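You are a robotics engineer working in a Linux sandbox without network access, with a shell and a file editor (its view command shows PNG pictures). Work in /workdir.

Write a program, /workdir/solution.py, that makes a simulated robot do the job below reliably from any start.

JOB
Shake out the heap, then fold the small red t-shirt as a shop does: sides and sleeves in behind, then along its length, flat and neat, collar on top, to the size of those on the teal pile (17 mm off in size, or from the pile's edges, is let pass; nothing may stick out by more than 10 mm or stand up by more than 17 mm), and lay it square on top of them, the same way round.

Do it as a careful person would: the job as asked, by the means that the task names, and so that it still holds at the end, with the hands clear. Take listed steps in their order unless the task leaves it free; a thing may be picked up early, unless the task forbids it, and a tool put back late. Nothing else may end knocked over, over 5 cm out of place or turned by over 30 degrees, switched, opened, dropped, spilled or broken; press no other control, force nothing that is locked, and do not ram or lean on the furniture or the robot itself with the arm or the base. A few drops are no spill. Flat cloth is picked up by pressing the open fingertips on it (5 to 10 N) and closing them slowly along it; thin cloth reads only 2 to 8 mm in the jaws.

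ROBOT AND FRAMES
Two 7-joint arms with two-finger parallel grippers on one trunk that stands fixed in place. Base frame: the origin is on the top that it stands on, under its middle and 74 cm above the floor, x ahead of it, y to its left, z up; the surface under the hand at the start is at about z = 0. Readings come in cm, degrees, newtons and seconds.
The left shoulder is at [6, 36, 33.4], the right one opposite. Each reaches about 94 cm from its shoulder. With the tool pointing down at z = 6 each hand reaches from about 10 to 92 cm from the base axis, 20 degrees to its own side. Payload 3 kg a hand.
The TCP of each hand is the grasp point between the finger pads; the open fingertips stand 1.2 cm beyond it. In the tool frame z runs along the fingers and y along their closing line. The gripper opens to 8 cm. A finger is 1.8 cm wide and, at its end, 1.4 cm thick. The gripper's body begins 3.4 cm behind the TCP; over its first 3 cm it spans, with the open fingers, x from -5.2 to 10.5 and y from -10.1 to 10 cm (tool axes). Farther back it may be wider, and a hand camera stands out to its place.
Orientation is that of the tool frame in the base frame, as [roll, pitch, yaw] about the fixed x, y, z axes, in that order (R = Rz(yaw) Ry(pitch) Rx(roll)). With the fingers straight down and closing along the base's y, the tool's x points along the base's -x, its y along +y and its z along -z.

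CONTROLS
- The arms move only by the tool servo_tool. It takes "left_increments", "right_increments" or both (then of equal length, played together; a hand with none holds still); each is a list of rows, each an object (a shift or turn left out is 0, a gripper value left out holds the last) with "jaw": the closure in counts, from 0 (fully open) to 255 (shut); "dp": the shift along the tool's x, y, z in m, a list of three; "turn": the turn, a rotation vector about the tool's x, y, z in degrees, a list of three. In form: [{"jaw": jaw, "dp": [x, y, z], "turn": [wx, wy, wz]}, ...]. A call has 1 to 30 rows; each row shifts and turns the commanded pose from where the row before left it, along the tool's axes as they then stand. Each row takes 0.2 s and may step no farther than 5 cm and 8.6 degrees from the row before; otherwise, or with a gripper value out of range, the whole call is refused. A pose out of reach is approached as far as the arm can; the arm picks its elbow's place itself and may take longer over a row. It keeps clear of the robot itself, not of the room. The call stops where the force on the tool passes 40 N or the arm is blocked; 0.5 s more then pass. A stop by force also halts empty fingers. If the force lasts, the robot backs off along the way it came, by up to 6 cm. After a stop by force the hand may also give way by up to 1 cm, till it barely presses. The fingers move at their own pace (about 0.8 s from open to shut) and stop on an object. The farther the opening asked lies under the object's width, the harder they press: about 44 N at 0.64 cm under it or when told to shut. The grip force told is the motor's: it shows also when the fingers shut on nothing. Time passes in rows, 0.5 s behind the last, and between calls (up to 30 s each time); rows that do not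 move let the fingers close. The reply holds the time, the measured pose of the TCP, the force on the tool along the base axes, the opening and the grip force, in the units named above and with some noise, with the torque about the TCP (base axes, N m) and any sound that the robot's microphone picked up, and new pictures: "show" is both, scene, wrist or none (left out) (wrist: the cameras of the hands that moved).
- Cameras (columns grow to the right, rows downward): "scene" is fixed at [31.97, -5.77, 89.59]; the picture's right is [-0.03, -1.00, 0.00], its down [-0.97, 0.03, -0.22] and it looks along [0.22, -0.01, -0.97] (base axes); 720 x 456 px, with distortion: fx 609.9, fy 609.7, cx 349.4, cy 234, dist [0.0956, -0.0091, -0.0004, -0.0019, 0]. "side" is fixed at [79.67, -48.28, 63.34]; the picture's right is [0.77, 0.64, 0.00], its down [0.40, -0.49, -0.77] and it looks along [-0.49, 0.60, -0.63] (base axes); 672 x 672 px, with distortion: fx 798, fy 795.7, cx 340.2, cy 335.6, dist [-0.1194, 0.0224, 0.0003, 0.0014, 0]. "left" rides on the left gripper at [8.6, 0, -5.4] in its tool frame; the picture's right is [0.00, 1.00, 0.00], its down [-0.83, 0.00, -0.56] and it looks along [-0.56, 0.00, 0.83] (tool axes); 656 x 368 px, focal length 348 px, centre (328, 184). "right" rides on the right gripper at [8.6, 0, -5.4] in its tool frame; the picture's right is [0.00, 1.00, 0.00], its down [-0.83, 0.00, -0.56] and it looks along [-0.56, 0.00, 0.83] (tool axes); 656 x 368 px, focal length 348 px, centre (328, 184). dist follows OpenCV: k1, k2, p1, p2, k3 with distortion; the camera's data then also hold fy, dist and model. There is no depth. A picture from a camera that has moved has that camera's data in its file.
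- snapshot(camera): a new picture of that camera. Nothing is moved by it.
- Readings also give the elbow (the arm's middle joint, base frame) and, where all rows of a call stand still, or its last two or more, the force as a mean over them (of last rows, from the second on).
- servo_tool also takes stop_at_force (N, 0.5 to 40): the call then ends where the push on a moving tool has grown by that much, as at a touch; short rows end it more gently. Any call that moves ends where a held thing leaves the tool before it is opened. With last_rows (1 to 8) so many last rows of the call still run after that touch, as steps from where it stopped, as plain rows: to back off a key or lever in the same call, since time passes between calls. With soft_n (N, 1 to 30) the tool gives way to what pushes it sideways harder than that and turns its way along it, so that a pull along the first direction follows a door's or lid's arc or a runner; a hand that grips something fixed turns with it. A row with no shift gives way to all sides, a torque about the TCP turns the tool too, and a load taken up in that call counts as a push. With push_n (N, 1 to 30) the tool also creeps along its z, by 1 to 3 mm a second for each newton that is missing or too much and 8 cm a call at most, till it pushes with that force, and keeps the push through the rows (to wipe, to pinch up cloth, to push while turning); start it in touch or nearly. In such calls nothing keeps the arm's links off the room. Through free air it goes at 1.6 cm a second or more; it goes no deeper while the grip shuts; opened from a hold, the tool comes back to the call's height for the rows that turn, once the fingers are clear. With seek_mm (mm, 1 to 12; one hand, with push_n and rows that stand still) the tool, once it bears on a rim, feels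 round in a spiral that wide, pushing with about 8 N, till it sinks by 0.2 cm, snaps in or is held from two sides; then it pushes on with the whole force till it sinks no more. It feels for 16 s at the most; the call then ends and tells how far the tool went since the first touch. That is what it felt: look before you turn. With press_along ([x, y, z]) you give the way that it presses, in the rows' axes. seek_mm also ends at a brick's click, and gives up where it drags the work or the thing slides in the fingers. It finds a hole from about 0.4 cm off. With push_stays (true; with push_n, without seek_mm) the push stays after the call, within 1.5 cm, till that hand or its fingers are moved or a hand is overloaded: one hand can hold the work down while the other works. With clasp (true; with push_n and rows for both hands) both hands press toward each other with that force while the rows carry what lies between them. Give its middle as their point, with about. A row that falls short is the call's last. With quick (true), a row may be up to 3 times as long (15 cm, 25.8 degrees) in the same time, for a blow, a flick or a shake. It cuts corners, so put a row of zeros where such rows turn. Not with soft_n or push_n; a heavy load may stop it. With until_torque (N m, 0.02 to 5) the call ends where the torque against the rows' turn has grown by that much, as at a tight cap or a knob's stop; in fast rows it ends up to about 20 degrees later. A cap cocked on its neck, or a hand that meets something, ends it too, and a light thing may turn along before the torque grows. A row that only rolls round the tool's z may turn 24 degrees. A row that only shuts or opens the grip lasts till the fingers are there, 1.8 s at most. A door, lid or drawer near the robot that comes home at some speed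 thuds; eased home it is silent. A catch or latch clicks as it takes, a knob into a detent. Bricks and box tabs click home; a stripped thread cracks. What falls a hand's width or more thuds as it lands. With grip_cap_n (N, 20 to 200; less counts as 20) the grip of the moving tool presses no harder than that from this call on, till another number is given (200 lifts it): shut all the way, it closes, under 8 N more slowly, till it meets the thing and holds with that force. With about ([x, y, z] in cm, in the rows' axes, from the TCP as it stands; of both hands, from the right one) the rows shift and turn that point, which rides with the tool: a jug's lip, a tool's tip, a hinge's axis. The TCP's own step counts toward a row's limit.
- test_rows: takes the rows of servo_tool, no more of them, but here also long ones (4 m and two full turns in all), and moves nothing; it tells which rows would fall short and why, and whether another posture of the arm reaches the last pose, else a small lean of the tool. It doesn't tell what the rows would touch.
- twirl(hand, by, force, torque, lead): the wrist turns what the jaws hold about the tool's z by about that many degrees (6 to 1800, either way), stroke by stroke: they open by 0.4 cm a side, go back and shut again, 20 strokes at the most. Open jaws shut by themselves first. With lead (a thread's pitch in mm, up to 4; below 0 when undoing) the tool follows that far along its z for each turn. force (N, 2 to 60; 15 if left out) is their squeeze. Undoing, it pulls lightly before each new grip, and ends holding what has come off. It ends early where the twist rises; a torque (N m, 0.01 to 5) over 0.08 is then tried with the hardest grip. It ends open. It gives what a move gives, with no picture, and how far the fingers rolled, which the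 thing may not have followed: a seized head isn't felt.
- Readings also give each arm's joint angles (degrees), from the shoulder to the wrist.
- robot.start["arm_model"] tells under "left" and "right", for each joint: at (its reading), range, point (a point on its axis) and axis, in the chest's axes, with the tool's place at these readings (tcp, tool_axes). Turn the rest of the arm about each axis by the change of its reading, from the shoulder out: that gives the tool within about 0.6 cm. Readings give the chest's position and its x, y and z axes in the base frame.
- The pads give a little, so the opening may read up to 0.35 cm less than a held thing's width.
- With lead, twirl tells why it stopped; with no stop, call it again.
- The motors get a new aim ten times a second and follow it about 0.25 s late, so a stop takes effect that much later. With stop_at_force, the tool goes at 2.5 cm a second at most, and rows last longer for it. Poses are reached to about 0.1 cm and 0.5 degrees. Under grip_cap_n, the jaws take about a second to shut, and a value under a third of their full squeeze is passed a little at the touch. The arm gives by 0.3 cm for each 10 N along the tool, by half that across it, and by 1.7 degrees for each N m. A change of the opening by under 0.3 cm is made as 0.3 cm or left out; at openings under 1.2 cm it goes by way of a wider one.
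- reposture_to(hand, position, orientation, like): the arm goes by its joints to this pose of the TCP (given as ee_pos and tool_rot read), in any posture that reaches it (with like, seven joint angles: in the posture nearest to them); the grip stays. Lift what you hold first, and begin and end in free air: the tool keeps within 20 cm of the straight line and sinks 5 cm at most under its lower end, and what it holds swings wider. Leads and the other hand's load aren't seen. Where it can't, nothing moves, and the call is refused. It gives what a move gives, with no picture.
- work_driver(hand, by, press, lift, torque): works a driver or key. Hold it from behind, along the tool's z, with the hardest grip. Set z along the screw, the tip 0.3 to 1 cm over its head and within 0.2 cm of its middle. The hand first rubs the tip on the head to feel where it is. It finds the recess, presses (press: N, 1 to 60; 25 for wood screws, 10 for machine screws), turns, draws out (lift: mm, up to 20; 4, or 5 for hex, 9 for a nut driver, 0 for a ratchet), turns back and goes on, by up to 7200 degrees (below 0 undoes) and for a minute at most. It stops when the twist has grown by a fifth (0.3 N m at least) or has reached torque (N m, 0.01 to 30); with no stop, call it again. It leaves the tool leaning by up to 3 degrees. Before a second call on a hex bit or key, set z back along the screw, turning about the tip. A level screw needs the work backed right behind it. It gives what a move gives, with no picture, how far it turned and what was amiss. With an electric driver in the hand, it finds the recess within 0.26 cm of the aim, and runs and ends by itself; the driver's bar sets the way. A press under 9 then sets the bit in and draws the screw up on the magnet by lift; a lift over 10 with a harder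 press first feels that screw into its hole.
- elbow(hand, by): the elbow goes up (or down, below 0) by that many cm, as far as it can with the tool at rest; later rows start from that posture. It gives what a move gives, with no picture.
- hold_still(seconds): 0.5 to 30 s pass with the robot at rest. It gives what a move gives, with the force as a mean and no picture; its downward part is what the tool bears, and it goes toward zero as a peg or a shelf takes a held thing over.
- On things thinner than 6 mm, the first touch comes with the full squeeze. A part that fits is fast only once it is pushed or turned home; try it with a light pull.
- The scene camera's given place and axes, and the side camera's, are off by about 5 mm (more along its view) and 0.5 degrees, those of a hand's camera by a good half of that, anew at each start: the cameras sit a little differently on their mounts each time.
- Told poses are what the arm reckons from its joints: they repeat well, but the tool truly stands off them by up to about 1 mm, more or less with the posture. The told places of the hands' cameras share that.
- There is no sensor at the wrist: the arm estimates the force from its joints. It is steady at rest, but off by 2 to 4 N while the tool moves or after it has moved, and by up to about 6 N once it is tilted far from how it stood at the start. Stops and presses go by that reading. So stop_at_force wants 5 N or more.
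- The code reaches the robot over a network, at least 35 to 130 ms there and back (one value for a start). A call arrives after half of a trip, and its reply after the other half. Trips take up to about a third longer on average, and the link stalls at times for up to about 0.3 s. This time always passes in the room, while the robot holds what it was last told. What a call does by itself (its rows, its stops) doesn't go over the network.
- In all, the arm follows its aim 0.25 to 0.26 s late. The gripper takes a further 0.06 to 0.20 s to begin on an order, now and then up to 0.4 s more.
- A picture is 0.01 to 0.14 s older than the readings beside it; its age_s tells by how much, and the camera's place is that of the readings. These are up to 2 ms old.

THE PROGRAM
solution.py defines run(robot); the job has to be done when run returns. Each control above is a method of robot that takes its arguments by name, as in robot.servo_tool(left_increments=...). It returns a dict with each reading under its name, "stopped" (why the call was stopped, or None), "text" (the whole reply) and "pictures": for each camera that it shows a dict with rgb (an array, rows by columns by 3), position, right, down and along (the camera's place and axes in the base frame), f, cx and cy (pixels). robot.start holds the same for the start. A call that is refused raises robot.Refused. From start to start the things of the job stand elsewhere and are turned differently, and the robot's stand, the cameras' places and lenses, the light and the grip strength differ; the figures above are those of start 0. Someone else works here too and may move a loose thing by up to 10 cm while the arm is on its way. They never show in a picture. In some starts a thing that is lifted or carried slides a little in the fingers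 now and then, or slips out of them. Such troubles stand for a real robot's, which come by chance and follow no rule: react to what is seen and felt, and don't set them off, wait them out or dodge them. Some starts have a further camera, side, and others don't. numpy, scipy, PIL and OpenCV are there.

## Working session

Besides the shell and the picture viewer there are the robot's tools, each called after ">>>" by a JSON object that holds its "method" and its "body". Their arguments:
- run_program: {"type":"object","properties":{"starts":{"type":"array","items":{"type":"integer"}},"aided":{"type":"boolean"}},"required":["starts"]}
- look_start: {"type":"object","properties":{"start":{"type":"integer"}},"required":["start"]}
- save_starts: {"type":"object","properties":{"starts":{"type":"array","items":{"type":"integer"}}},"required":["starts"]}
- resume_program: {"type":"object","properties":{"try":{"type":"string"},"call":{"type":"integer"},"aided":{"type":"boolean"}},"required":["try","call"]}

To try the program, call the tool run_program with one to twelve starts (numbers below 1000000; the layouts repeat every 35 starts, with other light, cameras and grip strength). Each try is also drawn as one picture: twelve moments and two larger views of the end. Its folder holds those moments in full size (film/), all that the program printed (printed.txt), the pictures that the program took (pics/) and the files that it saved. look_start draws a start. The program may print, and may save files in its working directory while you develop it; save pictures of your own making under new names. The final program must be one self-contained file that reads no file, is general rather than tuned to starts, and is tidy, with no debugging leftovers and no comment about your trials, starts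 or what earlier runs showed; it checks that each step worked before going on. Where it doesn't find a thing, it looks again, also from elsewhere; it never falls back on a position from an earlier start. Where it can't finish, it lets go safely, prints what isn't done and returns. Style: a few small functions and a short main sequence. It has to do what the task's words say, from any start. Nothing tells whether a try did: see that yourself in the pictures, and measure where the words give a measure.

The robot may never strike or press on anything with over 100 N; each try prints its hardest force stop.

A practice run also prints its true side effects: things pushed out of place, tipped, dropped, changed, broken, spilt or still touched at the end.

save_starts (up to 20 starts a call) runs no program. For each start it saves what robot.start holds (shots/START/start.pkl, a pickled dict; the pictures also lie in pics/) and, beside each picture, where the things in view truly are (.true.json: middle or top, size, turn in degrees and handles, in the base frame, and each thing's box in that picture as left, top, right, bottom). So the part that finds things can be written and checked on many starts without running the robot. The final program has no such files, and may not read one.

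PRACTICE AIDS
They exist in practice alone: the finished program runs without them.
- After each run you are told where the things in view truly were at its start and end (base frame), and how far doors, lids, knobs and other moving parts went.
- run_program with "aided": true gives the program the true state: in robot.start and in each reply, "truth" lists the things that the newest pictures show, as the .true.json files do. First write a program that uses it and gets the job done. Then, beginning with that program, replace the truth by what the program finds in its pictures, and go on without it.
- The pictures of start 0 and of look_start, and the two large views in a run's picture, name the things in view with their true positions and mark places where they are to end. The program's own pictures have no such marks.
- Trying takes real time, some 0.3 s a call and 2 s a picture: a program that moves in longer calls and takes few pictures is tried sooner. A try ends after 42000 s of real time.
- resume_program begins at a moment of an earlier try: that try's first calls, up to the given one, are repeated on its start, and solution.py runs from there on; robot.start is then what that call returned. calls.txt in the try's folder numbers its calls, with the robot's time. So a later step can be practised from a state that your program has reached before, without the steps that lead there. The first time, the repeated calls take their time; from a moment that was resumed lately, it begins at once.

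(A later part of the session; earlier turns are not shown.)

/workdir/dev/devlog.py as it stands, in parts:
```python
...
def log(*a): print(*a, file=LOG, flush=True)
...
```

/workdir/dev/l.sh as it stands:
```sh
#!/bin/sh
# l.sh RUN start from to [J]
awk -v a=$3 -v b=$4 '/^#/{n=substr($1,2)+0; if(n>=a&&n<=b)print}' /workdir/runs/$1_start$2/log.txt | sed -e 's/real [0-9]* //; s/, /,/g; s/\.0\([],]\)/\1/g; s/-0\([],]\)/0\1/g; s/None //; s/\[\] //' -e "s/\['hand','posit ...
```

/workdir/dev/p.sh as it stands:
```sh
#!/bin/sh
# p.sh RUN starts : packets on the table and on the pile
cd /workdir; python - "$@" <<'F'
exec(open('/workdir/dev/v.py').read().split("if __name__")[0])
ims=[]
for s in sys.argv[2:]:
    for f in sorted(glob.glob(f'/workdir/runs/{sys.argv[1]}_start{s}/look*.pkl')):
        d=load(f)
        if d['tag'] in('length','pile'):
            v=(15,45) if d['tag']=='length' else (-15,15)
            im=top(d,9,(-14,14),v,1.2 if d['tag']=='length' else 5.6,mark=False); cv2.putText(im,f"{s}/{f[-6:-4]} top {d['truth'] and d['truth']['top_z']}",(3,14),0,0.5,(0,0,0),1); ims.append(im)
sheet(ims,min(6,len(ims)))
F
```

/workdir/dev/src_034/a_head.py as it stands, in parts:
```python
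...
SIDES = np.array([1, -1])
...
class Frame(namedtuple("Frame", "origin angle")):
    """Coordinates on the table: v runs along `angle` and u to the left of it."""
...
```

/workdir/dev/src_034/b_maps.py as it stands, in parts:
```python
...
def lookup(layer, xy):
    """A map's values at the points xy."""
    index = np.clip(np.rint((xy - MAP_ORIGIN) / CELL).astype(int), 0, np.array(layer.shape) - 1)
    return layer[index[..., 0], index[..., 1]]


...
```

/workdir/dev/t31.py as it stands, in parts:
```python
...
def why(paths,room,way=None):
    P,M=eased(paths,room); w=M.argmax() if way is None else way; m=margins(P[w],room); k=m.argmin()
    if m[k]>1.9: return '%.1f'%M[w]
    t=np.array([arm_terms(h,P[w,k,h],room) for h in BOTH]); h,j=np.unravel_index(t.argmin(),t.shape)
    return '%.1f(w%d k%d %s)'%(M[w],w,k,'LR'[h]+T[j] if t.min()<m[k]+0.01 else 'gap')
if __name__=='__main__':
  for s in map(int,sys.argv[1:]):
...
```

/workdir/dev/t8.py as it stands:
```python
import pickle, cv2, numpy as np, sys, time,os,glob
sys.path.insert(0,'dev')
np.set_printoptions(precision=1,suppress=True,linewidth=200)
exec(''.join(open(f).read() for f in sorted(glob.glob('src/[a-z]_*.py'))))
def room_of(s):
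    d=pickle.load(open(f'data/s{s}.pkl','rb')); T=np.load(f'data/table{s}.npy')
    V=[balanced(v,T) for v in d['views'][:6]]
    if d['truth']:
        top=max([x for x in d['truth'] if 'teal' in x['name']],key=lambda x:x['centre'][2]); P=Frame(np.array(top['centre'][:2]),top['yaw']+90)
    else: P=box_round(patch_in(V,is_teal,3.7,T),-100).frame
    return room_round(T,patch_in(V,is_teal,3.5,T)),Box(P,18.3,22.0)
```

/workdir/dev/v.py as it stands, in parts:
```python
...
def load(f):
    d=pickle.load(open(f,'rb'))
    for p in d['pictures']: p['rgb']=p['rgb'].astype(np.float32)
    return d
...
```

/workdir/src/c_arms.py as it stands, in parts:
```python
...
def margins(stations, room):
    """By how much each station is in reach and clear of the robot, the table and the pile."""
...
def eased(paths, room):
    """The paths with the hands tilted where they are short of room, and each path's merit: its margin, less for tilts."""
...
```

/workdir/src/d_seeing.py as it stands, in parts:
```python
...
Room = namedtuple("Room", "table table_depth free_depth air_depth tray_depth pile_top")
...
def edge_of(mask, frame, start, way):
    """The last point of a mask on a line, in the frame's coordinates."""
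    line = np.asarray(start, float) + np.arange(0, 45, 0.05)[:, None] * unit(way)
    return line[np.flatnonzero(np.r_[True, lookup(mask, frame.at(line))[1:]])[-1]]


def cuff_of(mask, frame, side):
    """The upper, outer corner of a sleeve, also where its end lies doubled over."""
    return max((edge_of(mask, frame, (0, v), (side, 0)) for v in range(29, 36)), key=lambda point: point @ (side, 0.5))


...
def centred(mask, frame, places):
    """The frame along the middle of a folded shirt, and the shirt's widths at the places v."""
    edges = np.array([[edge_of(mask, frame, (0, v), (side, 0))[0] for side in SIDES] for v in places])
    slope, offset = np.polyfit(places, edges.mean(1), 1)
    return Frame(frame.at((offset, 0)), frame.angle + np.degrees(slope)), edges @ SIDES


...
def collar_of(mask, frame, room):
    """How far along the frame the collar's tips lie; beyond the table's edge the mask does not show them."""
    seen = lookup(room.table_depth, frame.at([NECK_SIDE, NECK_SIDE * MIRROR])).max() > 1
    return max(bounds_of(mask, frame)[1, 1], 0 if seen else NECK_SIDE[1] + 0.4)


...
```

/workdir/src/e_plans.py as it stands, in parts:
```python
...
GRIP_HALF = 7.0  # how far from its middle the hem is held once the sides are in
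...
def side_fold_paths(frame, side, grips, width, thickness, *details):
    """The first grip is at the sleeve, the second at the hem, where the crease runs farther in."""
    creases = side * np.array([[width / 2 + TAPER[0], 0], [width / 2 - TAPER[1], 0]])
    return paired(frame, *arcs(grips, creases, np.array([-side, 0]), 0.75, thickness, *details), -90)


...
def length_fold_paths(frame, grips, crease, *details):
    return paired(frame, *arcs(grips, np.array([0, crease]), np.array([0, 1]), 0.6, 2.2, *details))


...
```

>>> {"method": "run_program", "body": {"starts": [247,249,251,255,257,260,261,263,265,272,274,278], "aided": true}}

```text
start 247: the program ran to its end; ended at 390 s after 201 calls; force stops 1, the hardest at 52 N; side effects: none; picture: runs/036_start247/film.png
truly, at the start (base frame, cm): small red t-shirt middle [53.0, -3.0, 3.1], its own corners (two of the hem, then the upper outer ends) [[56.1, -1.6, 0.8], [53.5, -1.1, 0.1], [46.7, 5.3, 0.1], [56.3, -12.8, 0.2]], the middle of its top edge [48.7, -5.0, 0.2], 22% lying open; folded teal t-shirt middle [54.5, 29.7, 3.6], turned 87.0 degrees; folded teal t-shirt middle [53.3, 29.3, 1.5], turned 84.0 degrees; t-shirt tray middle [53.9, 29.3, 0.5], turned 86.0 degrees
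truly, at the end (base frame, cm): small red t-shirt middle [55.8, 29.7, 5.9], its own corners (two of the hem, then the upper outer ends) [[45.8, 25.1, 5.4], [48.9, 34.1, 5.3], [51.8, 26.5, 6.4], [51.7, 33.4, 6.0]], the middle of its top edge [43.4, 30.3, 4.8], 29% lying open; folded teal t-shirt middle [54.5, 29.7, 3.6], turned 87.0 degrees; folded teal t-shirt middle [53.3, 29.3, 1.5], turned 84.0 degrees; t-shirt tray middle [53.9, 29.3, 0.5], turned 86.0 degrees
The red shirt lies folded on the pile.

start 249: the program ran to its end; ended at 1087 s after 654 calls; force stops 0; side effects: none; picture: runs/036_start249/film.png
truly, at the start (base frame, cm): small red t-shirt middle [49.7, 8.1, 3.1], its own corners (two of the hem, then the upper outer ends) [[50.2, 11.5, 0.8], [48.4, 9.5, 0.1], [39.4, 7.0, 0.1], [59.8, 5.9, 0.2]], the middle of its top edge [49.2, 3.4, 0.2], 21% lying open
truly, at the end (base frame, cm): small red t-shirt middle [56.4, -16.6, 0.5], its own corners (two of the hem, then the upper outer ends) [[69.7, 7.0, 0.6], [38.9, 4.9, 1.2], [39.9, -28.8, 0.1], [71.1, -26.1, 0.3]], the middle of its top edge [59.0, -35.2, 0.2], 92% lying open; folded teal t-shirt middle [25.8, 16.4, 3.6], turned 167.0 degrees; folded teal t-shirt middle [26.2, 15.1, 1.5], turned 165.0 degrees; t-shirt tray middle [26.1, 15.8, 0.5], turned 166.0 degrees
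Setback: the shirt is not square on the pile
Setback: the shirt does not come to lie flat
Not done: the red shirt does not lie neatly folded on the pile.

start 251: the program ran to its end; ended at 772 s after 427 calls; force stops 0; side effects: none; picture: runs/036_start251/film.png
truly, at the start (base frame, cm): small red t-shirt middle [58.3, -13.8, 3.1], its own corners (two of the hem, then the upper outer ends) [[61.6, -12.9, 0.8], [59.0, -12.0, 0.1], [53.0, -4.9, 0.1], [60.4, -24.0, 0.2]], the middle of its top edge [53.8, -15.3, 0.2], 21% lying open; folded teal t-shirt middle [57.7, 18.8, 3.6], turned 84.0 degrees; folded teal t-shirt middle [56.4, 18.3, 1.5], turned 81.0 degrees; t-shirt tray middle [57.2, 18.4, 0.5], turned 82.0 degrees
truly, at the end (base frame, cm): small red t-shirt middle [41.1, -16.4, 0.9], its own corners (two of the hem, then the upper outer ends) [[23.6, -3.3, 1.6], [25.3, -1.6, 1.5], [46.2, -26.4, 1.5], [53.0, -23.3, 1.3]], the middle of its top edge [56.5, -29.0, 0.2], 52% lying open
Setback: a part of the shirt stands up
Setback: the arms have no room for the next move
Not done: the red shirt does not lie neatly folded on the pile.

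start 255: the program ran to its end; ended at 821 s after 480 calls; force stops 3, the hardest at 52 N; side effects: none; picture: runs/036_start255/film.png
truly, at the start (base frame, cm): small red t-shirt middle [59.2, -4.3, 3.1], its own corners (two of the hem, then the upper outer ends) [[60.4, -1.2, 0.8], [58.2, -2.7, 0.1], [48.9, -3.1, 0.1], [68.5, -8.9, 0.2]], the middle of its top edge [57.6, -8.8, 0.2], 22% lying open
truly, at the end (base frame, cm): small red t-shirt middle [54.1, -26.5, 0.5], its own corners (two of the hem, then the upper outer ends) [[28.4, -18.5, 1.1], [41.8, -46.1, 0.2], [71.4, -45.0, 0.3], [63.3, -7.4, 1.5]], the middle of its top edge [72.4, -19.8, 0.5], 90% lying open; folded teal t-shirt middle [26.2, 22.0, 3.6], turned 124.0 degrees; folded teal t-shirt middle [25.5, 21.4, 1.5], turned 122.0 degrees; t-shirt tray middle [26.1, 21.4, 0.5], turned 123.0 degrees
Setback: the arms have no room for the next move
Setback: a move was cut short: stopped (right hand): the force on the tool passed its limit at 49 N (the readings are from after the stop); the commanded pose is now the measured one
Not done: the red shirt does not lie neatly folded on the pile.

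start 257: the program ran to its end; ended at 360 s after 206 calls; force stops 2, the hardest at 55 N; side effects: none; picture: runs/036_start257/film.png
truly, at the start (base frame, cm): small red t-shirt middle [56.6, 4.6, 3.1], its own corners (two of the hem, then the upper outer ends) [[59.8, 5.4, 0.8], [57.3, 6.3, 0.1], [51.6, 13.7, 0.1], [58.2, -5.6, 0.2]], the middle of its top edge [52.0, 3.3, 0.2], 21% lying open; folded teal t-shirt middle [50.4, 39.5, 3.6], turned 108.0 degrees; folded teal t-shirt middle [49.5, 38.1, 1.5], turned 105.0 degrees; t-shirt tray middle [50.1, 38.9, 0.5], turned 106.0 degrees
truly, at the end (base frame, cm): small red t-shirt middle [51.7, 39.8, 6.0], its own corners (two of the hem, then the upper outer ends) [[45.1, 33.1, 5.3], [43.4, 41.7, 5.0], [48.0, 34.3, 6.3], [47.0, 41.3, 6.2]], the middle of its top edge [40.4, 36.6, 4.8], 28% lying open; folded teal t-shirt middle [50.5, 39.5, 3.6], turned 108.0 degrees; folded teal t-shirt middle [49.5, 38.1, 1.5], turned 105.0 degrees; t-shirt tray middle [50.1, 38.9, 0.5], turned 106.0 degrees
The red shirt lies folded on the pile.

start 260: the program ran to its end; ended at 971 s after 566 calls; force stops 2, the hardest at 54 N; side effects: none; picture: runs/036_start260/film.png
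truly, at the start (base frame, cm): small red t-shirt middle [47.1, 1.6, 3.1], its own corners (two of the hem, then the upper outer ends) [[49.6, 3.9, 0.8], [46.9, 3.5, 0.1], [38.3, 7.1, 0.1], [53.6, -6.5, 0.2]], the middle of its top edge [43.7, -1.8, 0.2], 22% lying open; folded teal t-shirt middle [47.4, 37.5, 3.6], turned 90.0 degrees; folded teal t-shirt middle [46.5, 37.5, 1.5], turned 87.0 degrees; t-shirt tray middle [46.9, 37.1, 0.5], turned 89.0 degrees
truly, at the end (base frame, cm): small red t-shirt middle [48.8, 36.7, 5.8], its own corners (two of the hem, then the upper outer ends) [[40.7, 32.2, 4.8], [39.7, 40.0, 5.1], [44.7, 32.6, 6.2], [42.8, 38.3, 5.5]], the middle of its top edge [36.6, 37.5, 4.8], 29% lying open; folded teal t-shirt middle [47.5, 37.6, 3.6], turned 90.0 degrees; folded teal t-shirt middle [46.5, 37.5, 1.5], turned 87.0 degrees; t-shirt tray middle [46.9, 37.1, 0.5], turned 89.0 degrees
Setback: a part of the shirt stands up
Setback: a part of the shirt stands up
Not done: the red shirt does not lie neatly folded on the pile.

start 261: the program ran to its end; ended at 316 s after 175 calls; force stops 0; side effects: none; picture: runs/036_start261/film.png
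truly, at the start (base frame, cm): small red t-shirt middle [61.8, -2.4, 3.1], its own corners (two of the hem, then the upper outer ends) [[62.7, 0.9, 0.8], [60.7, -0.8, 0.1], [51.4, -2.3, 0.1], [71.6, -5.8, 0.2]], the middle of its top edge [60.8, -7.0, 0.2], 21% lying open; folded teal t-shirt middle [31.4, 15.9, 3.6], turned 131.0 degrees; folded teal t-shirt middle [30.5, 15.4, 1.5], turned 128.0 degrees; t-shirt tray middle [31.3, 15.2, 0.5], turned 130.0 degrees
truly, at the end (base frame, cm): small red t-shirt middle [57.8, -16.0, 0.4], its own corners (two of the hem, then the upper outer ends) [[34.6, -31.2, 0.6], [35.6, -0.3, 1.7], [70.7, -1.1, 2.3], [70.8, -31.9, 2.2]], the middle of its top edge [77.8, -16.7, 0.2], 94% lying open; folded teal t-shirt middle [31.4, 15.9, 3.6], turned 131.0 degrees; folded teal t-shirt middle [30.5, 15.4, 1.5], turned 128.0 degrees; t-shirt tray middle [31.3, 15.2, 0.5], turned 130.0 degrees
Setback: the arms have no room for the next move
Setback: the arms have no room for the next move
Not done: the red shirt does not lie neatly folded on the pile.

start 263: the program ran to its end; ended at 711 s after 407 calls; force stops 1, the hardest at 52 N; side effects: none; picture: runs/036_start263/film.png
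truly, at the start (base frame, cm): small red t-shirt middle [55.4, -9.1, 3.1], its own corners (two of the hem, then the upper outer ends) [[57.1, -6.1, 0.8], [54.7, -7.3, 0.1], [45.4, -6.3, 0.1], [64.0, -14.9, 0.2]], the middle of its top edge [53.2, -13.2, 0.2], 21% lying open; folded teal t-shirt middle [34.6, 17.3, 3.6], turned 142.0 degrees; folded teal t-shirt middle [34.3, 16.0, 1.5], turned 139.0 degrees; t-shirt tray middle [34.7, 16.6, 0.5], turned 141.0 degrees
truly, at the end (base frame, cm): small red t-shirt middle [55.0, -20.2, 0.9], its own corners (two of the hem, then the upper outer ends) [[34.6, -22.4, 0.9], [32.3, -20.6, 1.4], [63.8, -17.9, 1.8], [66.6, -21.7, 2.5]], the middle of its top edge [74.8, -18.9, 0.2], 49% lying open; folded teal t-shirt middle [34.6, 17.3, 3.6], turned 142.0 degrees; folded teal t-shirt middle [34.3, 16.0, 1.5], turned 139.0 degrees; t-shirt tray middle [34.7, 16.6, 0.5], turned 141.0 degrees
Setback: the arms have no room for the next move
Setback: the arms have no room for the next move
Not done: the red shirt does not lie neatly folded on the pile.

start 265: the program ran to its end; ended at 663 s after 380 calls; force stops 0; side effects: none; picture: runs/036_start265/film.png
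truly, at the start (base frame, cm): small red t-shirt middle [47.5, -5.1, 3.1], its own corners (two of the hem, then the upper outer ends) [[50.8, -6.0, 0.8], [49.1, -4.0, 0.1], [47.6, 5.3, 0.1], [44.1, -14.9, 0.2]], the middle of its top edge [42.9, -4.1, 0.2], 21% lying open; folded teal t-shirt middle [53.1, 28.4, 3.6], turned 65.0 degrees; folded teal t-shirt middle [52.2, 28.9, 1.5], turned 62.0 degrees; t-shirt tray middle [52.5, 28.2, 0.5], turned 63.0 degrees
truly, at the end (base frame, cm): small red t-shirt middle [36.7, -8.9, 0.8], its own corners (two of the hem, then the upper outer ends) [[17.8, 0.8, 1.8], [17.4, 2.8, 1.1], [43.8, -17.6, 1.3], [49.8, -12.5, 2.3]], the middle of its top edge [54.8, -17.0, 0.2], 49% lying open
Setback: the arms have no room for the next move
Setback: the arms have no room for the next move
Not done: the red shirt does not lie neatly folded on the pile.

start 272: the program ran to its end; ended at 975 s after 680 calls; force stops 3, the hardest at 58 N; side effects: none; picture: runs/036_start272/film.png
truly, at the start (base frame, cm): small red t-shirt middle [47.9, 19.3, 3.1], its own corners (two of the hem, then the upper outer ends) [[51.2, 20.0, 0.8], [48.8, 21.0, 0.1], [43.3, 28.7, 0.1], [49.2, 9.0, 0.2]], the middle of its top edge [43.3, 18.2, 0.2], 21% lying open; folded teal t-shirt middle [39.8, 50.1, 3.6], turned 108.0 degrees; folded teal t-shirt middle [38.8, 49.1, 1.5], turned 105.0 degrees; t-shirt tray middle [39.5, 49.5, 0.5], turned 106.0 degrees
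truly, at the end (base frame, cm): small red t-shirt middle [39.2, 50.9, 6.5], its own corners (two of the hem, then the upper outer ends) [[31.3, 43.9, 4.8], [29.9, 51.7, 5.6], [33.2, 53.5, 6.5], [34.7, 54.1, 5.7]], the middle of its top edge [28.3, 49.2, 4.7], 25% lying open; folded teal t-shirt middle [39.9, 50.1, 3.6], turned 108.0 degrees; folded teal t-shirt middle [38.8, 49.2, 1.5], turned 105.0 degrees; t-shirt tray middle [39.5, 49.5, 0.5], turned 106.0 degrees
Setback: a move is out of reach
Setback: a move is out of reach
Not done: the red shirt does not lie neatly folded on the pile.

start 274: the program ran to its end; ended at 606 s after 374 calls; force stops 2, the hardest at 52 N; side effects: none; picture: runs/036_start274/film.png
truly, at the start (base frame, cm): small red t-shirt middle [52.5, 1.4, 3.1], its own corners (two of the hem, then the upper outer ends) [[55.8, 2.3, 0.8], [53.2, 3.2, 0.1], [47.3, 10.4, 0.1], [54.6, -8.8, 0.2]], the middle of its top edge [48.0, -0.1, 0.2], 22% lying open; folded teal t-shirt middle [45.9, 43.0, 3.6], turned 108.0 degrees; folded teal t-shirt middle [45.0, 41.7, 1.5], turned 106.0 degrees; t-shirt tray middle [45.5, 42.4, 0.5], turned 107.0 degrees
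truly, at the end (base frame, cm): small red t-shirt middle [46.9, 43.0, 5.8], its own corners (two of the hem, then the upper outer ends) [[41.5, 35.8, 5.4], [36.0, 43.8, 5.4], [44.4, 37.6, 6.7], [40.5, 42.1, 5.7]], the middle of its top edge [36.1, 40.1, 4.8], 27% lying open; folded teal t-shirt middle [45.9, 43.0, 3.6], turned 108.0 degrees; folded teal t-shirt middle [45.0, 41.7, 1.5], turned 106.0 degrees; t-shirt tray middle [45.5, 42.4, 0.5], turned 107.0 degrees
The red shirt lies folded on the pile.

start 278: the program ran to its end; ended at 388 s after 205 calls; force stops 0; side effects: none; picture: runs/036_start278/film.png
truly, at the start (base frame, cm): small red t-shirt middle [51.5, -10.1, 3.1], its own corners (two of the hem, then the upper outer ends) [[54.6, -8.7, 0.8], [52.0, -8.2, 0.1], [45.1, -1.8, 0.1], [54.9, -19.9, 0.2]], the middle of its top edge [47.3, -12.1, 0.2], 22% lying open; folded teal t-shirt middle [56.9, 18.8, 3.6], turned 71.0 degrees; folded teal t-shirt middle [56.0, 19.3, 1.5], turned 69.0 degrees; t-shirt tray middle [56.2, 18.6, 0.5], turned 70.0 degrees
truly, at the end (base frame, cm): small red t-shirt middle [57.7, 17.2, 5.8], its own corners (two of the hem, then the upper outer ends) [[47.2, 14.6, 4.8], [51.7, 23.8, 4.9], [53.1, 14.5, 6.4], [53.8, 22.1, 5.9]], the middle of its top edge [46.6, 21.7, 4.8], 29% lying open; folded teal t-shirt middle [56.9, 18.8, 3.6], turned 71.0 degrees; folded teal t-shirt middle [56.0, 19.3, 1.5], turned 69.0 degrees; t-shirt tray middle [56.2, 18.6, 0.5], turned 70.0 degrees
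The red shirt lies folded on the pile.
```

```bash
cd /workdir; python dev/n.py 036 | cut -c1-330; sh dev/p.sh 036 247 249 251 257 260 274 278
```

```text
247 S9.0 S0.9 H54:1>0F(21,2,-31) f0.6/24/24/43.6 dn side110 side128 LEN150 19.1x21.5 
   PILE201 [[20 23.65] [19.6 22.8] [-0.59 -0.41 0.29 0.57] [0.2 0.22 0.2 0.62] 0.8] top 7.8
249 S9.0 S1.9 S1.2 S2.5 S2.0 S0.7 H176:1>0>0(31,-30,33) f0.9/20/24/42.1 UP S0.8 H219:0>1F(60,4,-113) f0.6/21/19/42.2 dn side268 side288 LEN310 17.7x21.8 
   PILE366 [[23.37 24.67] [20.6 22.5] [-2.68 -0.89 1.93 1.03] [0.58 1.78 2.18 0.38] 1.5] top 8.4
   !!366 the shirt is not square on the pile
   S9.0 S9.0 S2.2 S1.9 S1.9 S0.6 H581:1>0>0(47,-28,60) f0.7/23/20/42.2 dn S0.7 H625:0>1>0(55,5,-86) f0.8/19/20/42.3 UP !!654 the shirt does not come to lie flat
251 S9.0 S0.8 H53:1>0F(23,-2,-32) f0.5/24/19/42.7 dn side104 side122 LEN144 18.3x20.8 
   PILE198 [[19.68 23.48] [18.8 22.55] [-0.19 -0.6 0.39 0.23] [0.59 0.34 0.29 0.59] 1.6] top 7.5
   !!198 a part of the shirt stands up
   S9.0 S2.9 S2.3 S0.5 H358:1>0F(24,-2,-39) f0.5/24/20/43.0 dn side409 side427 !!427 the arms have no room for the next m
255 S9.0 S0.9 H53:0>1F(53,0,-106) f0.7/24/17/43.2 dn S0.8 H96:1>0>0(32,-29,39) f0.3/24/19/41.8 UP S0.5 H140:0>1F(53,0,-106) f0.5/21/24/43.0 dn side187 side207 LEN229 17.2x21.0 !!249 the arms have no room for the next m
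   S3.3 S2.3 S2.5 S1.8 S2.4 S1.3 H442:1>0>0(33,-32,21) f1.1/18/24/41.4 S2.1 !!480 stopped (right hand): the force on t
257 S9.0 S1.3 H55:1>0F(31,-26,62) f0.4/24/24/43.1 dn side115 side133 LEN153 17.2x20.5 
   PILE206 [[19.42 23.33] [18.6 22.2] [-0.13 -0.6 0.31 0.28] [0.31 0.22 0.51 0.92] 0.9] top 8.0
260 S9.0 S1.1 H58:1>0F(20,0,-22) f0.5/24/25/43.2 dn side107 side125 LEN145 17.7x20.5 
   PILE199 [[18.6 22.4] [17.95 21.55] [0.81 -0.65 0.71 -0.75] [0.1 0.1 0.55 0.75] 3.4] top 7.4
   !!199 a part of the shirt stands up
   S9.0 S1.7 S1.9 S2.4 S0.9 H425:1>0F(20,0,-25) f0.6/23/20/43.5 dn side474 side492 LEN514 18.4x20.8 
   PILE566 [[19.35 23.8] [18.75 22.75] [0.4 -0.75 1.05 0.75] [0.07 0.1 0.52 0.95] 3.4] top 8.0
   !!566 a part of the shirt stands up
261 S9.0 S1.1 H53:1>0F(35,-18,5) f0.9/20/19/43.3 dn !!84 the arms have no room for the next m
   S0.9 H101:0>1>1(67,-7,-130) f0.3/19/25/43.0 UP S0.4 H144:1>0F(35,-16,-1) f0.5/19/20/43.1 dn !!175 the arms have no room for the next m
263 S9.0 S0.8 H53:1>0F(33,-21,1) f0.5/24/20/43.1 dn side111 side129 !!129 the arms have no room for the next m
   S9.0 S2.4 S2.1 S2.2 S0.8 H290:0>1>1(67,-7,-130) f0.5/20/20/42.6 UP S0.5 H333:1>0F(33,-20,2) f0.3/19/19/42.8 dn side389 side407 !!407 the arms have no room for the next m
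265 S9.0 S0.9 H54:1>0F(18,2,-29) f0.3/24/21/42.5 dn side107 side125 !!125 the arms have no room for the next m
   S9.0 S2.0 S2.1 S1.1 H266:0>1>1(44,13,-114) f0.5/22/24/42.7 UP S0.4 H309:1>0F(17,0,-26) f0.5/23/20/43.0 dn side362 side380 !!380 the arms have no room for the next m
272 S9.0 S1.1 H53:1>0F(30,-22,57) f0.3/24/22/42.5 dn side103 side121 LEN141 17.6x20.6 !!244 a move is out of reach
   S9.0 S1.9 S2.2 S2.4 S0.7 H434:0>1>1(48,-20,114) f0.5/24/20/42.5 UP S0.4 H476:1>0F(30,-24,61) f0.3/19/24/42.9 dn side539 side557 LEN577 16.9x20.9 !!679 a move is out of reach
274 S9.0 S1.6 H53:1>0F(31,-26,63) f0.6/25/24/43.0 UP S0.4 H119:0>0>1(44,15,-91) S0.5 H142:0>0>1(44,15,-91) S0.4 H165:0>0>1(44,15,-91) f1.1/20/20/41.6 dn WRONG S0.5 H207:1>0F(31,-26,63) f0.9/24/20/43.5 dn side282 side300 LEN320 17.1x20.7 
   PILE374 [[19.45 22.66] [18.25 21.8] [0.13 -0.29 0.91 -0.06] [0.22 0.13 0.97 0.73] 0.6] top 7.9
278 S9.0 S1.1 H54:1>0F(24,-1,-36) f0.3/24/21/43.0 dn side106 side124 LEN150 18.3x21.0 
   PILE205 [[19.39 23.48] [18.8 22.5] [0.74 -0.59 1.28 0.57] [0.45 0.19 0.15 0.79] 0.7] top 7.7
```

View /workdir/viz/a.jpg

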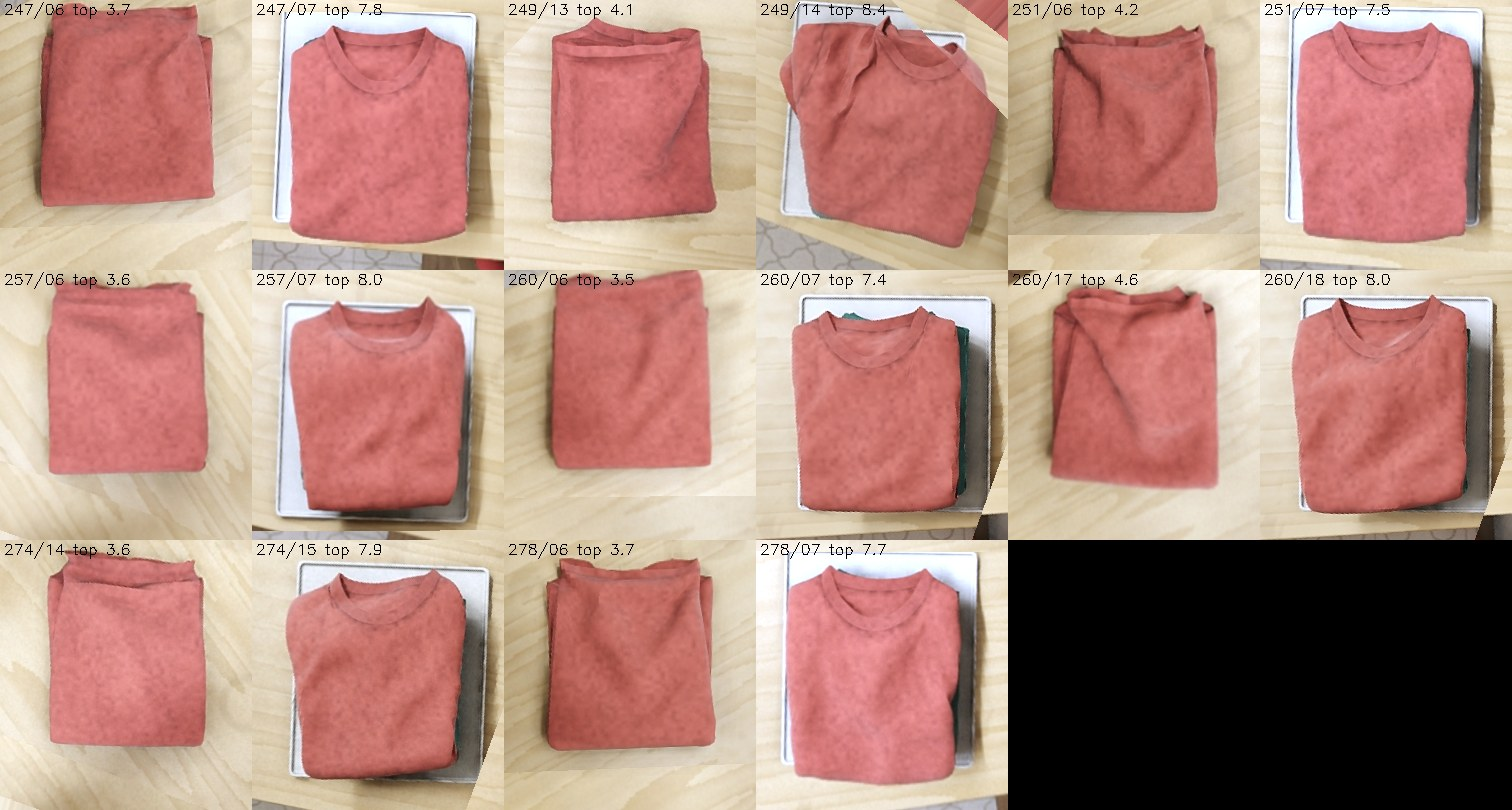

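```bash
cd /workdir && cat > /tmp/q.py <<'EOF'
exec(open('dev/t31.py').read().split("if __name__")[0])
def last(s,n):
    r=pickle.load(open(f'runs/036_start{s}/room.pkl','rb'))
    D=[d for d in (pickle.load(open(f,'rb')) for f in sorted(glob.glob(f'runs/036_start{s}/look*.pkl'))) if d['n']<=n and d['tag'] in('flat','side')]
    return Room(*r['room']),D[-1]['mask'],Frame(*D[-1]['frame'])
for s,n in ((251,427),(263,129),(263,407),(265,125),(265,380)):
    room,mask,frame=last(s,n)
    frame,_=centred(mask,frame,np.arange(4,38,3)); grips=np.array([edge_of(mask, frame, (side * GRIP_HALF, 10), (0, -1)) + (0, 2.4) for side in SIDES]); c=collar_of(mask,frame,room)-22+1.6-1.3
    p=length_fold_paths(frame,grips,c,9,3.6); P,M=eased(p,room); print(s,frame.origin,grips[:,1],'%.1f'%c,margins(P[0],room),why(p,room),'ends',p[0,[0,8],:,:2].ravel())
for s,n in ((261,84),(261,175)):
    room,mask,frame=last(s,n); side=1; bite=2.2
    hem = edge_of(mask, frame, (side * 12, 10), (0, -1))[1]; corner = edge_of(mask, frame, (0, hem + 2.5), (side, 0))
    grips = np.array([cuff_of(mask, frame, side) - (side * (bite + 0.6), 1), corner - (side * bite, 1.1)])
    p=side_fold_paths(frame, side, grips, 18.3, 1.5, 9, 3.4); P,M=eased(p,room); print(s,frame,grips.ravel(),margins(P[M.argmax()],room),why(p,room),lookup(room.tray_depth,p[0,0,:,:2]))
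EOF
python /tmp/q.py | sed 's/np\.[a-z0-9]*//g'; sh dev/l.sh 036 274 121 131 | cut -c1-190; sh dev/l.sh 036 255 476 480 | cut -c1-190; grep -c "^SHORT" runs/036*/log.txt | tr '\n' ' '
```

```text
251 [23.7 -2.2] [1.1 1.9] 21.3 [ 1.9  2.2  2.4  2.3  1.7  2.6  4.1  3.6 -1.7  1.9] -2.1(w0 k8 Lfar) ends [ 27.6   3.6  19.3  -7.7  60.2 -23.1  50.7 -33.4]
263 [ 33.2 -21.3] [1.2 1.5] 21.4 [-1.5  2.2  4.   1.7  3.   3.1  2.6  2.1 -2.   2. ] -2.4(w0 k8 Lfar) ends [ 32.5 -14.3  32.9 -28.3  74.7 -14.   74.4 -28. ]
263 [ 32.4 -21.4] [1.1 1.5] 21.4 [-2.5  2.4  3.5  2.1  3.4  2.3  2.7  2.5  0.5  2.8] -2.9(w0 k0 Rnear) ends [ 31.3 -14.5  32.5 -28.4  73.6 -11.9  74.1 -25.8]
265 [18.2  3.5] [0.7 1.4] 20.8 [-1.9  1.5  1.   2.5  3.6  4.2  2.6  2.2 -0.1  2.9] -2.2(w0 k0 Lnear) ends [ 20.8  10.1  14.2  -2.3  56.8 -11.4  49.1 -23.1]
265 [17.1  1. ] [1.4 1.9] 20.4 [-1.6  3.4  2.1  3.3  1.5  3.8  2.5  1.5  1.5  2.9] -1.9(w0 k0 Lnear) ends [ 19.9   7.4  14.1  -5.3  55.3 -10.3  48.6 -22.6]
261 Frame(origin=array([ 32.7, -16.4]), angle=(5.101061233189006)) [16.8 32.  13.1  1.2] [-4.6 -1.3  0.4  2.   2.6  3.3  3.6  3.8  2.4  3. ] -4.6(w1 k0 Lhand) [-16.6  -1.2]
261 Frame(origin=array([ 35.2, -15.5]), angle=(-0.9919095530518027)) [16.2 34.  13.7  1.3] [-1.3  2.1  3.   2.7  2.4  2.4  2.1  2.4  1.9  1.4] -1.5(w0 k0 Rhand) [-23.8  -2.9]
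#121 l [21.5,-16.2,16,-25,-4.5,2.1] g4.03 r [52.1,-30.6,15.9,154.8,-4.5,2] g3.96 repos
#123 l [21.3,-21.4,1,-25.6,-4.6,2.1] g3.22 r [45,-32.5,1,154.8,-4.6,2.2] g3.17 4 servo
#124 l [21.3,-21.4,0.3,-25.5,-4.3,2.1] g3.22 r [45.1,-32.5,0.4,154.8,-4.3,2.2] g3.17 ['push_n'] 7 servo
#125 l [21.3,-21.4,0.3,-25.5,-4.3,2.1] g3.22 r [45.1,-32.5,0.4,154.8,-4.2,2.3] g3.17 ['push_n'] 4 servo
#126 l [22,-20.1,0.3,-25.5,-4.2,1.9] g0.05 r [45.8,-31.1,0.4,155,-4.2,2.2] g0.24 10 servo
#127 l [22,-19.8,1,-25.4,-4.3,2.1] g0.05 r [45.7,-31,1.1,155.1,-4.4,2.2] g0.22 1 servo
#128 l [20.9,-22.1,9,-25.4,-4.3,2.1] g2.45 r [44.6,-33.3,9.1,155.1,-4.4,2.2] g2.4 9 servo
#130 l [22.6,-18.5,18,-25.4,4.5,-2.2] g2.45 r [46.4,-29.7,18.1,155,-4.5,2.1] g2.4 3 servo
#131 l [42,19.9,47,0,-0.1,-0.2] g2.45 r [46.4,-29.8,18,155,-4.6,2.2] g2.4 repos
#476 l [42,20,47,0,-22.9,-0.1] g3.94 r [42.1,-20,47,0,-45,0] g3.95 repos
#477 l [42,19.9,46.9,0,-45,0] g3.94 r [42,-20,47,0,-45,-0.1] g3.95 repos
#480 l [37.1,-9.9,22.7,21.3,-18.4,-6.5] g3.94 r [42,-20.1,47.1,-0.1,-45.1,0] g3.95 stopped (right hand): the force on the tool passed its limit repos
runs/036_start247/log.txt:8 runs/036_start249/log.txt:0 runs/036_start251/log.txt:7 runs/036_start255/log.txt:2 runs/036_start257/log.txt:10 runs/036_start260/log.txt:49 runs/036_start261/log.txt:0 runs/036_start263/log.txt:12 runs/036_start265/log.txt:18 runs/036_start272/log.txt:175 runs/036_start274/log.txt:48 runs/036_start278/log.txt:4 
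```

```bash
cd /workdir && python dev/v.py 036 274 tags=survey,flat n=9 S=3.4; grep "NOTE \(pinched\|over\|put\)" runs/036_start249/log.txt runs/036_start278/log.txt | cut -d: -f2; sh dev/l.sh 036 249 320 345 | cut -c1-150; grep "NOTE neck" runs/036*/log.txt | awk '{printf "%s ", $4}'
```

```text
NOTE pinched 328 z [1.7 1.62] tilt [14 14] [[1.1 -17.8 0.7] [-1.5 -16.6 1.5] [2.3 -12.4 0.6] [2.5 -9.8 1.9] [1 -18.5 0.6]]
NOTE over 336 z [29.96 29.92] tilt [45 10] [[10.1 -6.3 9.3] [-7.3 -1.3 11.1] [-1.2 -0.2 13.1] [10.2 -2.3 11.5] [-2.4 2.3 8.3]]
NOTE put 340 z [7.37 7.47] tilt [45 32] [[9.4 15.1 2.8] [-9.5 16 4.5] [-1.8 13.7 5.8] [11.2 16.5 3.8] [-3.8 20.2 3.9]]
NOTE pinched 169 z [1.59 1.67] tilt [14 5] [[-0.9 17 0.5] [1.7 16.6 0.4] [-4.7 7.5 0.7] [3.1 10.9 1.1] [0.1 17.5 0.2]]
NOTE over 175 z [29.14 29.06] tilt [20 0] [[-5.5 2 9.7] [3.5 2.5 10.7] [-4.3 -1 18.2] [3.2 1.2 15.4] [0.3 0.2 8.5]]
NOTE put 179 z [7.33 7.52] tilt [32 0] [[-6.5 -15.8 4.8] [3.4 -14.9 4.9] [-4.8 -10.2 7.4] [2.6 -12.2 6.2] [0.1 -18.9 4.8]]
#321 l [47.8,-11.7,2.1,-23.7,13,-5.6] g4.49 r [59.5,-17,2,156.1,-13,5.8] g4.49 6 servo
#322 l [48,-11.9,1.3,-23.7,13,-5.6] g4.49 r [59.3,-16.9,1,156.1,-12.8,5.4] g4.49 ['push_n'] 7 servo
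#323 l [48,-12,1,-23.7,13,-5.8] g4.47 r [59.4,-16.9,1,156,-12.8,5.2] g4.49 ['push_n'] 4 servo
#324 l [48.1,-12,1,-23.7,12.9,-5.9] g4.47 r [59.4,-16.9,1,156,-12.9,5.3] g4.49 ['push_n'] 6 servo
#325 l [47.3,-13.9,1,-23.6,13.2,-5.9] g0.2 r [58.5,-18.8,1,156.1,-12.5,5.4] g0.79 10 servo
#326 l [47.2,-13.8,1.7,-23.6,13.2,-5.8] g0.2 r [58.3,-18.9,1.6,156.1,-12.7,5.4] g0.77 1 servo
#330 l [42.9,-24.5,27.8,-24.1,41.1,-18.1] g0.18 r [53.8,-29.2,27.8,156,-0.3,0.3] g0.77 16 servo
#332 l [34.2,-0.7,29.5,-152,-7.8,-20.2] g0.18 r [23.9,-6.3,29.4,28.3,-6.9,-4.5] g0.66 30 servo
#334 l [29.2,2.5,30,-190.1,-21.3,-39.6] g0.18 r [17.7,4.5,29.9,-10,-9.9,1.6] g0.66 9 servo
#338 l [33,23.9,7.4,-189.9,-40.1,-20.1] g0.18 r [21.4,26,7.5,-10.2,-22.3,23.1] g0.66 22 servo
#341 l [33.3,25.4,15.4,-190,-40,-20] g3.01 r [21.7,27.5,15.5,-10.2,-22.2,23.2] g2.97 9 servo
#342 l [33.3,25.4,15.4,-190,-40.1,-20] g3.01 r [24.9,4.7,24.2,170.2,-13.9,2.2] g2.97 repos
#343 l [53.7,8.4,31.9,-44.9,-9.8,-2.5] g3.01 r [24.9,4.7,24.2,170.1,-13.9,2.2] g2.97 repos
#345 l [53.7,8.5,32,-44.9,-9.8,-2.5] g3.01 r [32.3,8.2,14.2,169.8,-14.1,2.5] g1.98 3 servo
0.62 1.51 0.81 0.81 2.3 0.7 0.6 0.61 1.72 0.63 0.61 0.6 0.69 0.56 2.21 0.61 0.56 2.17 0.68 0.67 2.14 0.6 0.6 2.1 0.55 2.06 0.96 0.64 0.65 
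```

View /workdir/viz/a.jpg

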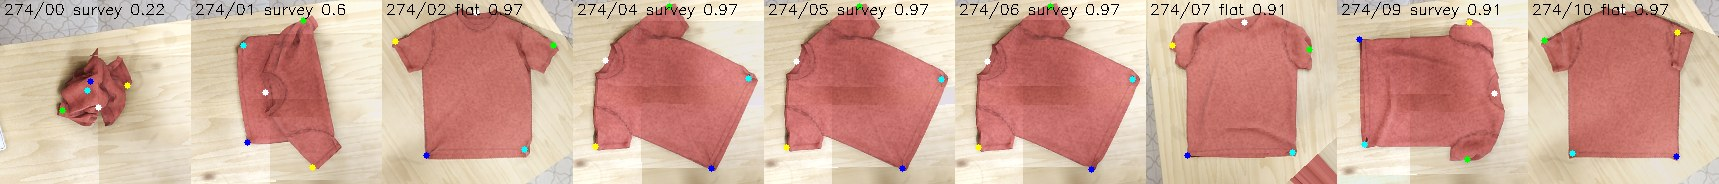

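```bash
cd /workdir && cat > dev/t32.py <<'EOF'
import glob,re,sys
for f in sorted(sum((glob.glob(f'/workdir/runs/{r}_start*/log.txt') for r in sys.argv[1:]),[])):
    L=open(f).read().split('\n'); calls=[]; o=None
    for l in L:
        if l.startswith('#'): calls.append(l)
        if l.startswith('NOTE pinched'):
            if o: print(o)
            P=lambda c:[eval(x) for x in re.findall(r' [lr] (\[[^\]]*\])',c)]
            k=max(i for i,c in enumerate(calls) if 'push_n' in c)
            F=[eval(x)[2] for x in re.findall(r'F(\[[^\]]*\])',calls[k+1])]
            o=f[14:-8]+' z %s>%s F %s gaps %s'%([p[2] for p in P(calls[k])],[p[2] for p in P(calls[k+1])],F,re.findall(r' g([\d.]+)',calls[-1]))
        if l.startswith('NOTE put'): o+=' tilt'+l.split('tilt')[1].split(']')[0]
        if l.startswith('NOTE pile') and o: print(o.replace("'",''),l[13:].split(']')[0],l[13:].split(']')[3],l[-4:]); o=None
    if o: print(o)
EOF
python dev/t32.py 029 035 036; grep "^SHORT" runs/036_start260/log.txt | awk '$3=="serv"' | cut -c1-140;  grep "^SHORT" runs/036_start272/log.txt | awk '$3=="serv"' | head -7 | cut -c1-140; grep "^SHORT" runs/036_start274/log.txt | awk '$3=="serv"' | cut -c1-140
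```

```text
029_start107 z [0.9, 0.9]>[1.0, 0.9] F [6.4, 6.3] gaps [0.65, 0.72] tilt [10 20  [[20.53 23.8  [0.22 0.35 0.32 1.05  7.5
029_start107 z [1.0, 0.9]>[1.1, 1.0] F [2.5, 1.9] gaps ['0.57', '0.51']
029_start112 z [0.9, 1.3]>[1.0, 1.0] F [8.8, 5.5] gaps [0.65, 0.6] tilt [10 20  [[21 23.09  [0.35 0.34 0.5 0.79  7.5
029_start114 z [1.0, 1.5]>[1.0, 1.1] F [4.2, 8.4] gaps [0.77, 0.83] tilt [20 10  [[20.02 25.63  [0.36 0.12 0.36 1.47  8.3
029_start117 z [0.8, 0.9]>[0.9, 0.9] F [7.9, 5.2] gaps ['0.83', '0.85'] tilt [10 31
029_start134 z [1.0, 0.9]>[1.1, 0.9] F [5.0, 6.5] gaps ['0.81', '0.78']
029_start136 z [1.2, 0.9]>[1.1, 0.9] F [6.0, 6.1] gaps [0.8, 0.55] tilt [0 45  [[20.11 23.58  [0.61 0.09 0.11 1.14  7.5
035_start210 z [0.9, 0.8]>[0.9, 0.9] F [7.2, 9.4] gaps [0.74, 0.75] tilt [32 0  [[19.75 23.88  [0.02 0.09 0.37 1.09  8.0
035_start213 z [1.1, 0.9]>[1.1, 1.0] F [7.7, 8.1] gaps [0.41, 0.73] tilt [0 45  [[18.68 24.67  [0.29 0.34 0.19 1.24  7.7
035_start215 z [0.9, 0.9]>[1.0, 0.9] F [11.0, 6.4] gaps [0.77, 0.73] tilt [20 0  [[17.77 23.7  [0.19 0.25 0.14 0.7  8.1
035_start218 z [1.0, 0.9]>[1.0, 0.9] F [7.4, 9.4] gaps [0.74, 0.65] tilt [10 10  [[19.39 24.34  [0.24 0.22 0.24 0.97  7.7
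035_start219 z [0.9, 1.0]>[0.9, 0.9] F [5.4, 5.6] gaps [0.49, 0.84] tilt [10 20  [[20.43 24.01  [0.16 0.1 1.01 1  7.7
035_start226 z [0.9, 1.0]>[0.9, 1.1] F [5.3, 8.1] gaps ['0.7', '0.64']
035_start235 z [0.9, 0.9]>[1.0, 1.0] F [3.1, 0.5] gaps [0.82, 0.25] tilt [0 32  [[22.33 25.21  [0.97 1.01 1.67 1.16  8.2
036_start247 z [0.9, 0.9]>[1.0, 0.9] F [11.7, 5.8] gaps [0.7, 0.66] tilt [10 20  [[20 23.65  [0.2 0.22 0.2 0.62  7.8
036_start249 z [1.0, 1.0]>[1.0, 1.0] F [4.7, 8.6] gaps [0.2, 0.77] tilt [45 32  [[23.37 24.67  [0.58 1.78 2.18 0.38  8.4
036_start251 z [1.0, 0.9]>[1.1, 0.9] F [9.6, 7.7] gaps [0.74, 0.8] tilt [32 0  [[19.68 23.48  [0.59 0.34 0.29 0.59  7.5
036_start255 z [1.0, 1.0]>[1.0, 1.0] F [7.8, 6.0] gaps ['0.72', '0.61']
036_start257 z [1.0, 1.0]>[1.0, 1.0] F [5.5, 6.1] gaps [0.77, 0.37] tilt [0 45  [[19.42 23.33  [0.31 0.22 0.51 0.92  8.0
036_start260 z [1.0, 0.9]>[1.0, 1.0] F [6.5, 9.9] gaps [0.82, 0.74] tilt [20 20  [[18.6 22.4  [0.1 0.1 0.55 0.75  7.4
036_start260 z [1.0, 0.9]>[1.0, 0.8] F [8.6, 7.7] gaps [0.68, 0.78] tilt [20 20  [[19.35 23.8  [0.07 0.1 0.52 0.95  8.0
036_start272 z [0.9, 1.0]>[1.0, 0.9] F [5.4, 9.2] gaps ['0.65', '0.7']
036_start272 z [1.0, 0.9]>[1.0, 0.9] F [3.1, 8.0] gaps ['0.65', '0.68']
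036_start274 z [1.0, 0.9]>[1.0, 0.9] F [6.6, 6.6] gaps [0.74, 0.74] tilt [0 45  [[19.45 22.66  [0.22 0.13 0.97 0.73  7.9
036_start278 z [1.0, 0.9]>[1.0, 1.0] F [7.8, 6.3] gaps [0.78, 0.78] tilt [32 0  [[19.39 23.48  [0.45 0.19 0.15 0.79  7.7
SHORT 39 serv l row 7 row 7: the arm would meet the other arm; short by 0.5 cm and 0.0 degrees)
SHORT 343 serv l row 22 row 22: the arm would meet the other arm; short by 1.4 cm and 4.0 degrees)
SHORT 403 serv l row 1 row 1: the arm would meet the other arm; short by 1.1 cm and 5.0 degrees)
SHORT 177 serv r row 20 row 20: the arm is stretched; short by 1.6 cm and 0.0 degrees)
SHORT 191 serv r row 1 row 1: the arm is stretched; short by 1.5 cm and 0.0 degrees)
SHORT 205 serv r row 1 row 1: the arm is stretched; short by 1.5 cm and 0.0 degrees)
SHORT 218 serv r row 1 row 1: the arm is stretched; short by 1.4 cm and 0.0 degrees)
SHORT 231 serv r row 1 row 1: the arm is stretched; short by 1.5 cm and 0.0 degrees)
SHORT 244 serv r row 1 row 1: the arm is stretched; short by 1.4 cm and 0.0 degrees)
SHORT 494 serv l row 6 row 6: the arm would meet the robot's body; short by 0.7 cm and 0.0 degrees)
SHORT 72 serv l row 5 row 5: the arm would meet the robot's body; short by 0.7 cm and 0.0 degrees)
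SHORT 87 serv l row 1 row 1: the arm would meet the robot's body; short by 4.2 cm and 0.0 degrees)
SHORT 227 serv l row 4 row 4: the arm would meet the robot's body; short by 0.4 cm and 0.0 degrees)
SHORT 242 serv l row 1 row 1: the arm would meet the robot's body; short by 4.1 cm and 0.0 degrees)
SHORT 346 serv r row 2 row 2: the arm is stretched; short by 0.6 cm and 0.0 degrees)
SHORT 347 serv r row 2 row 2: the arm is stretched; short by 0.5 cm and 0.0 degrees)
```

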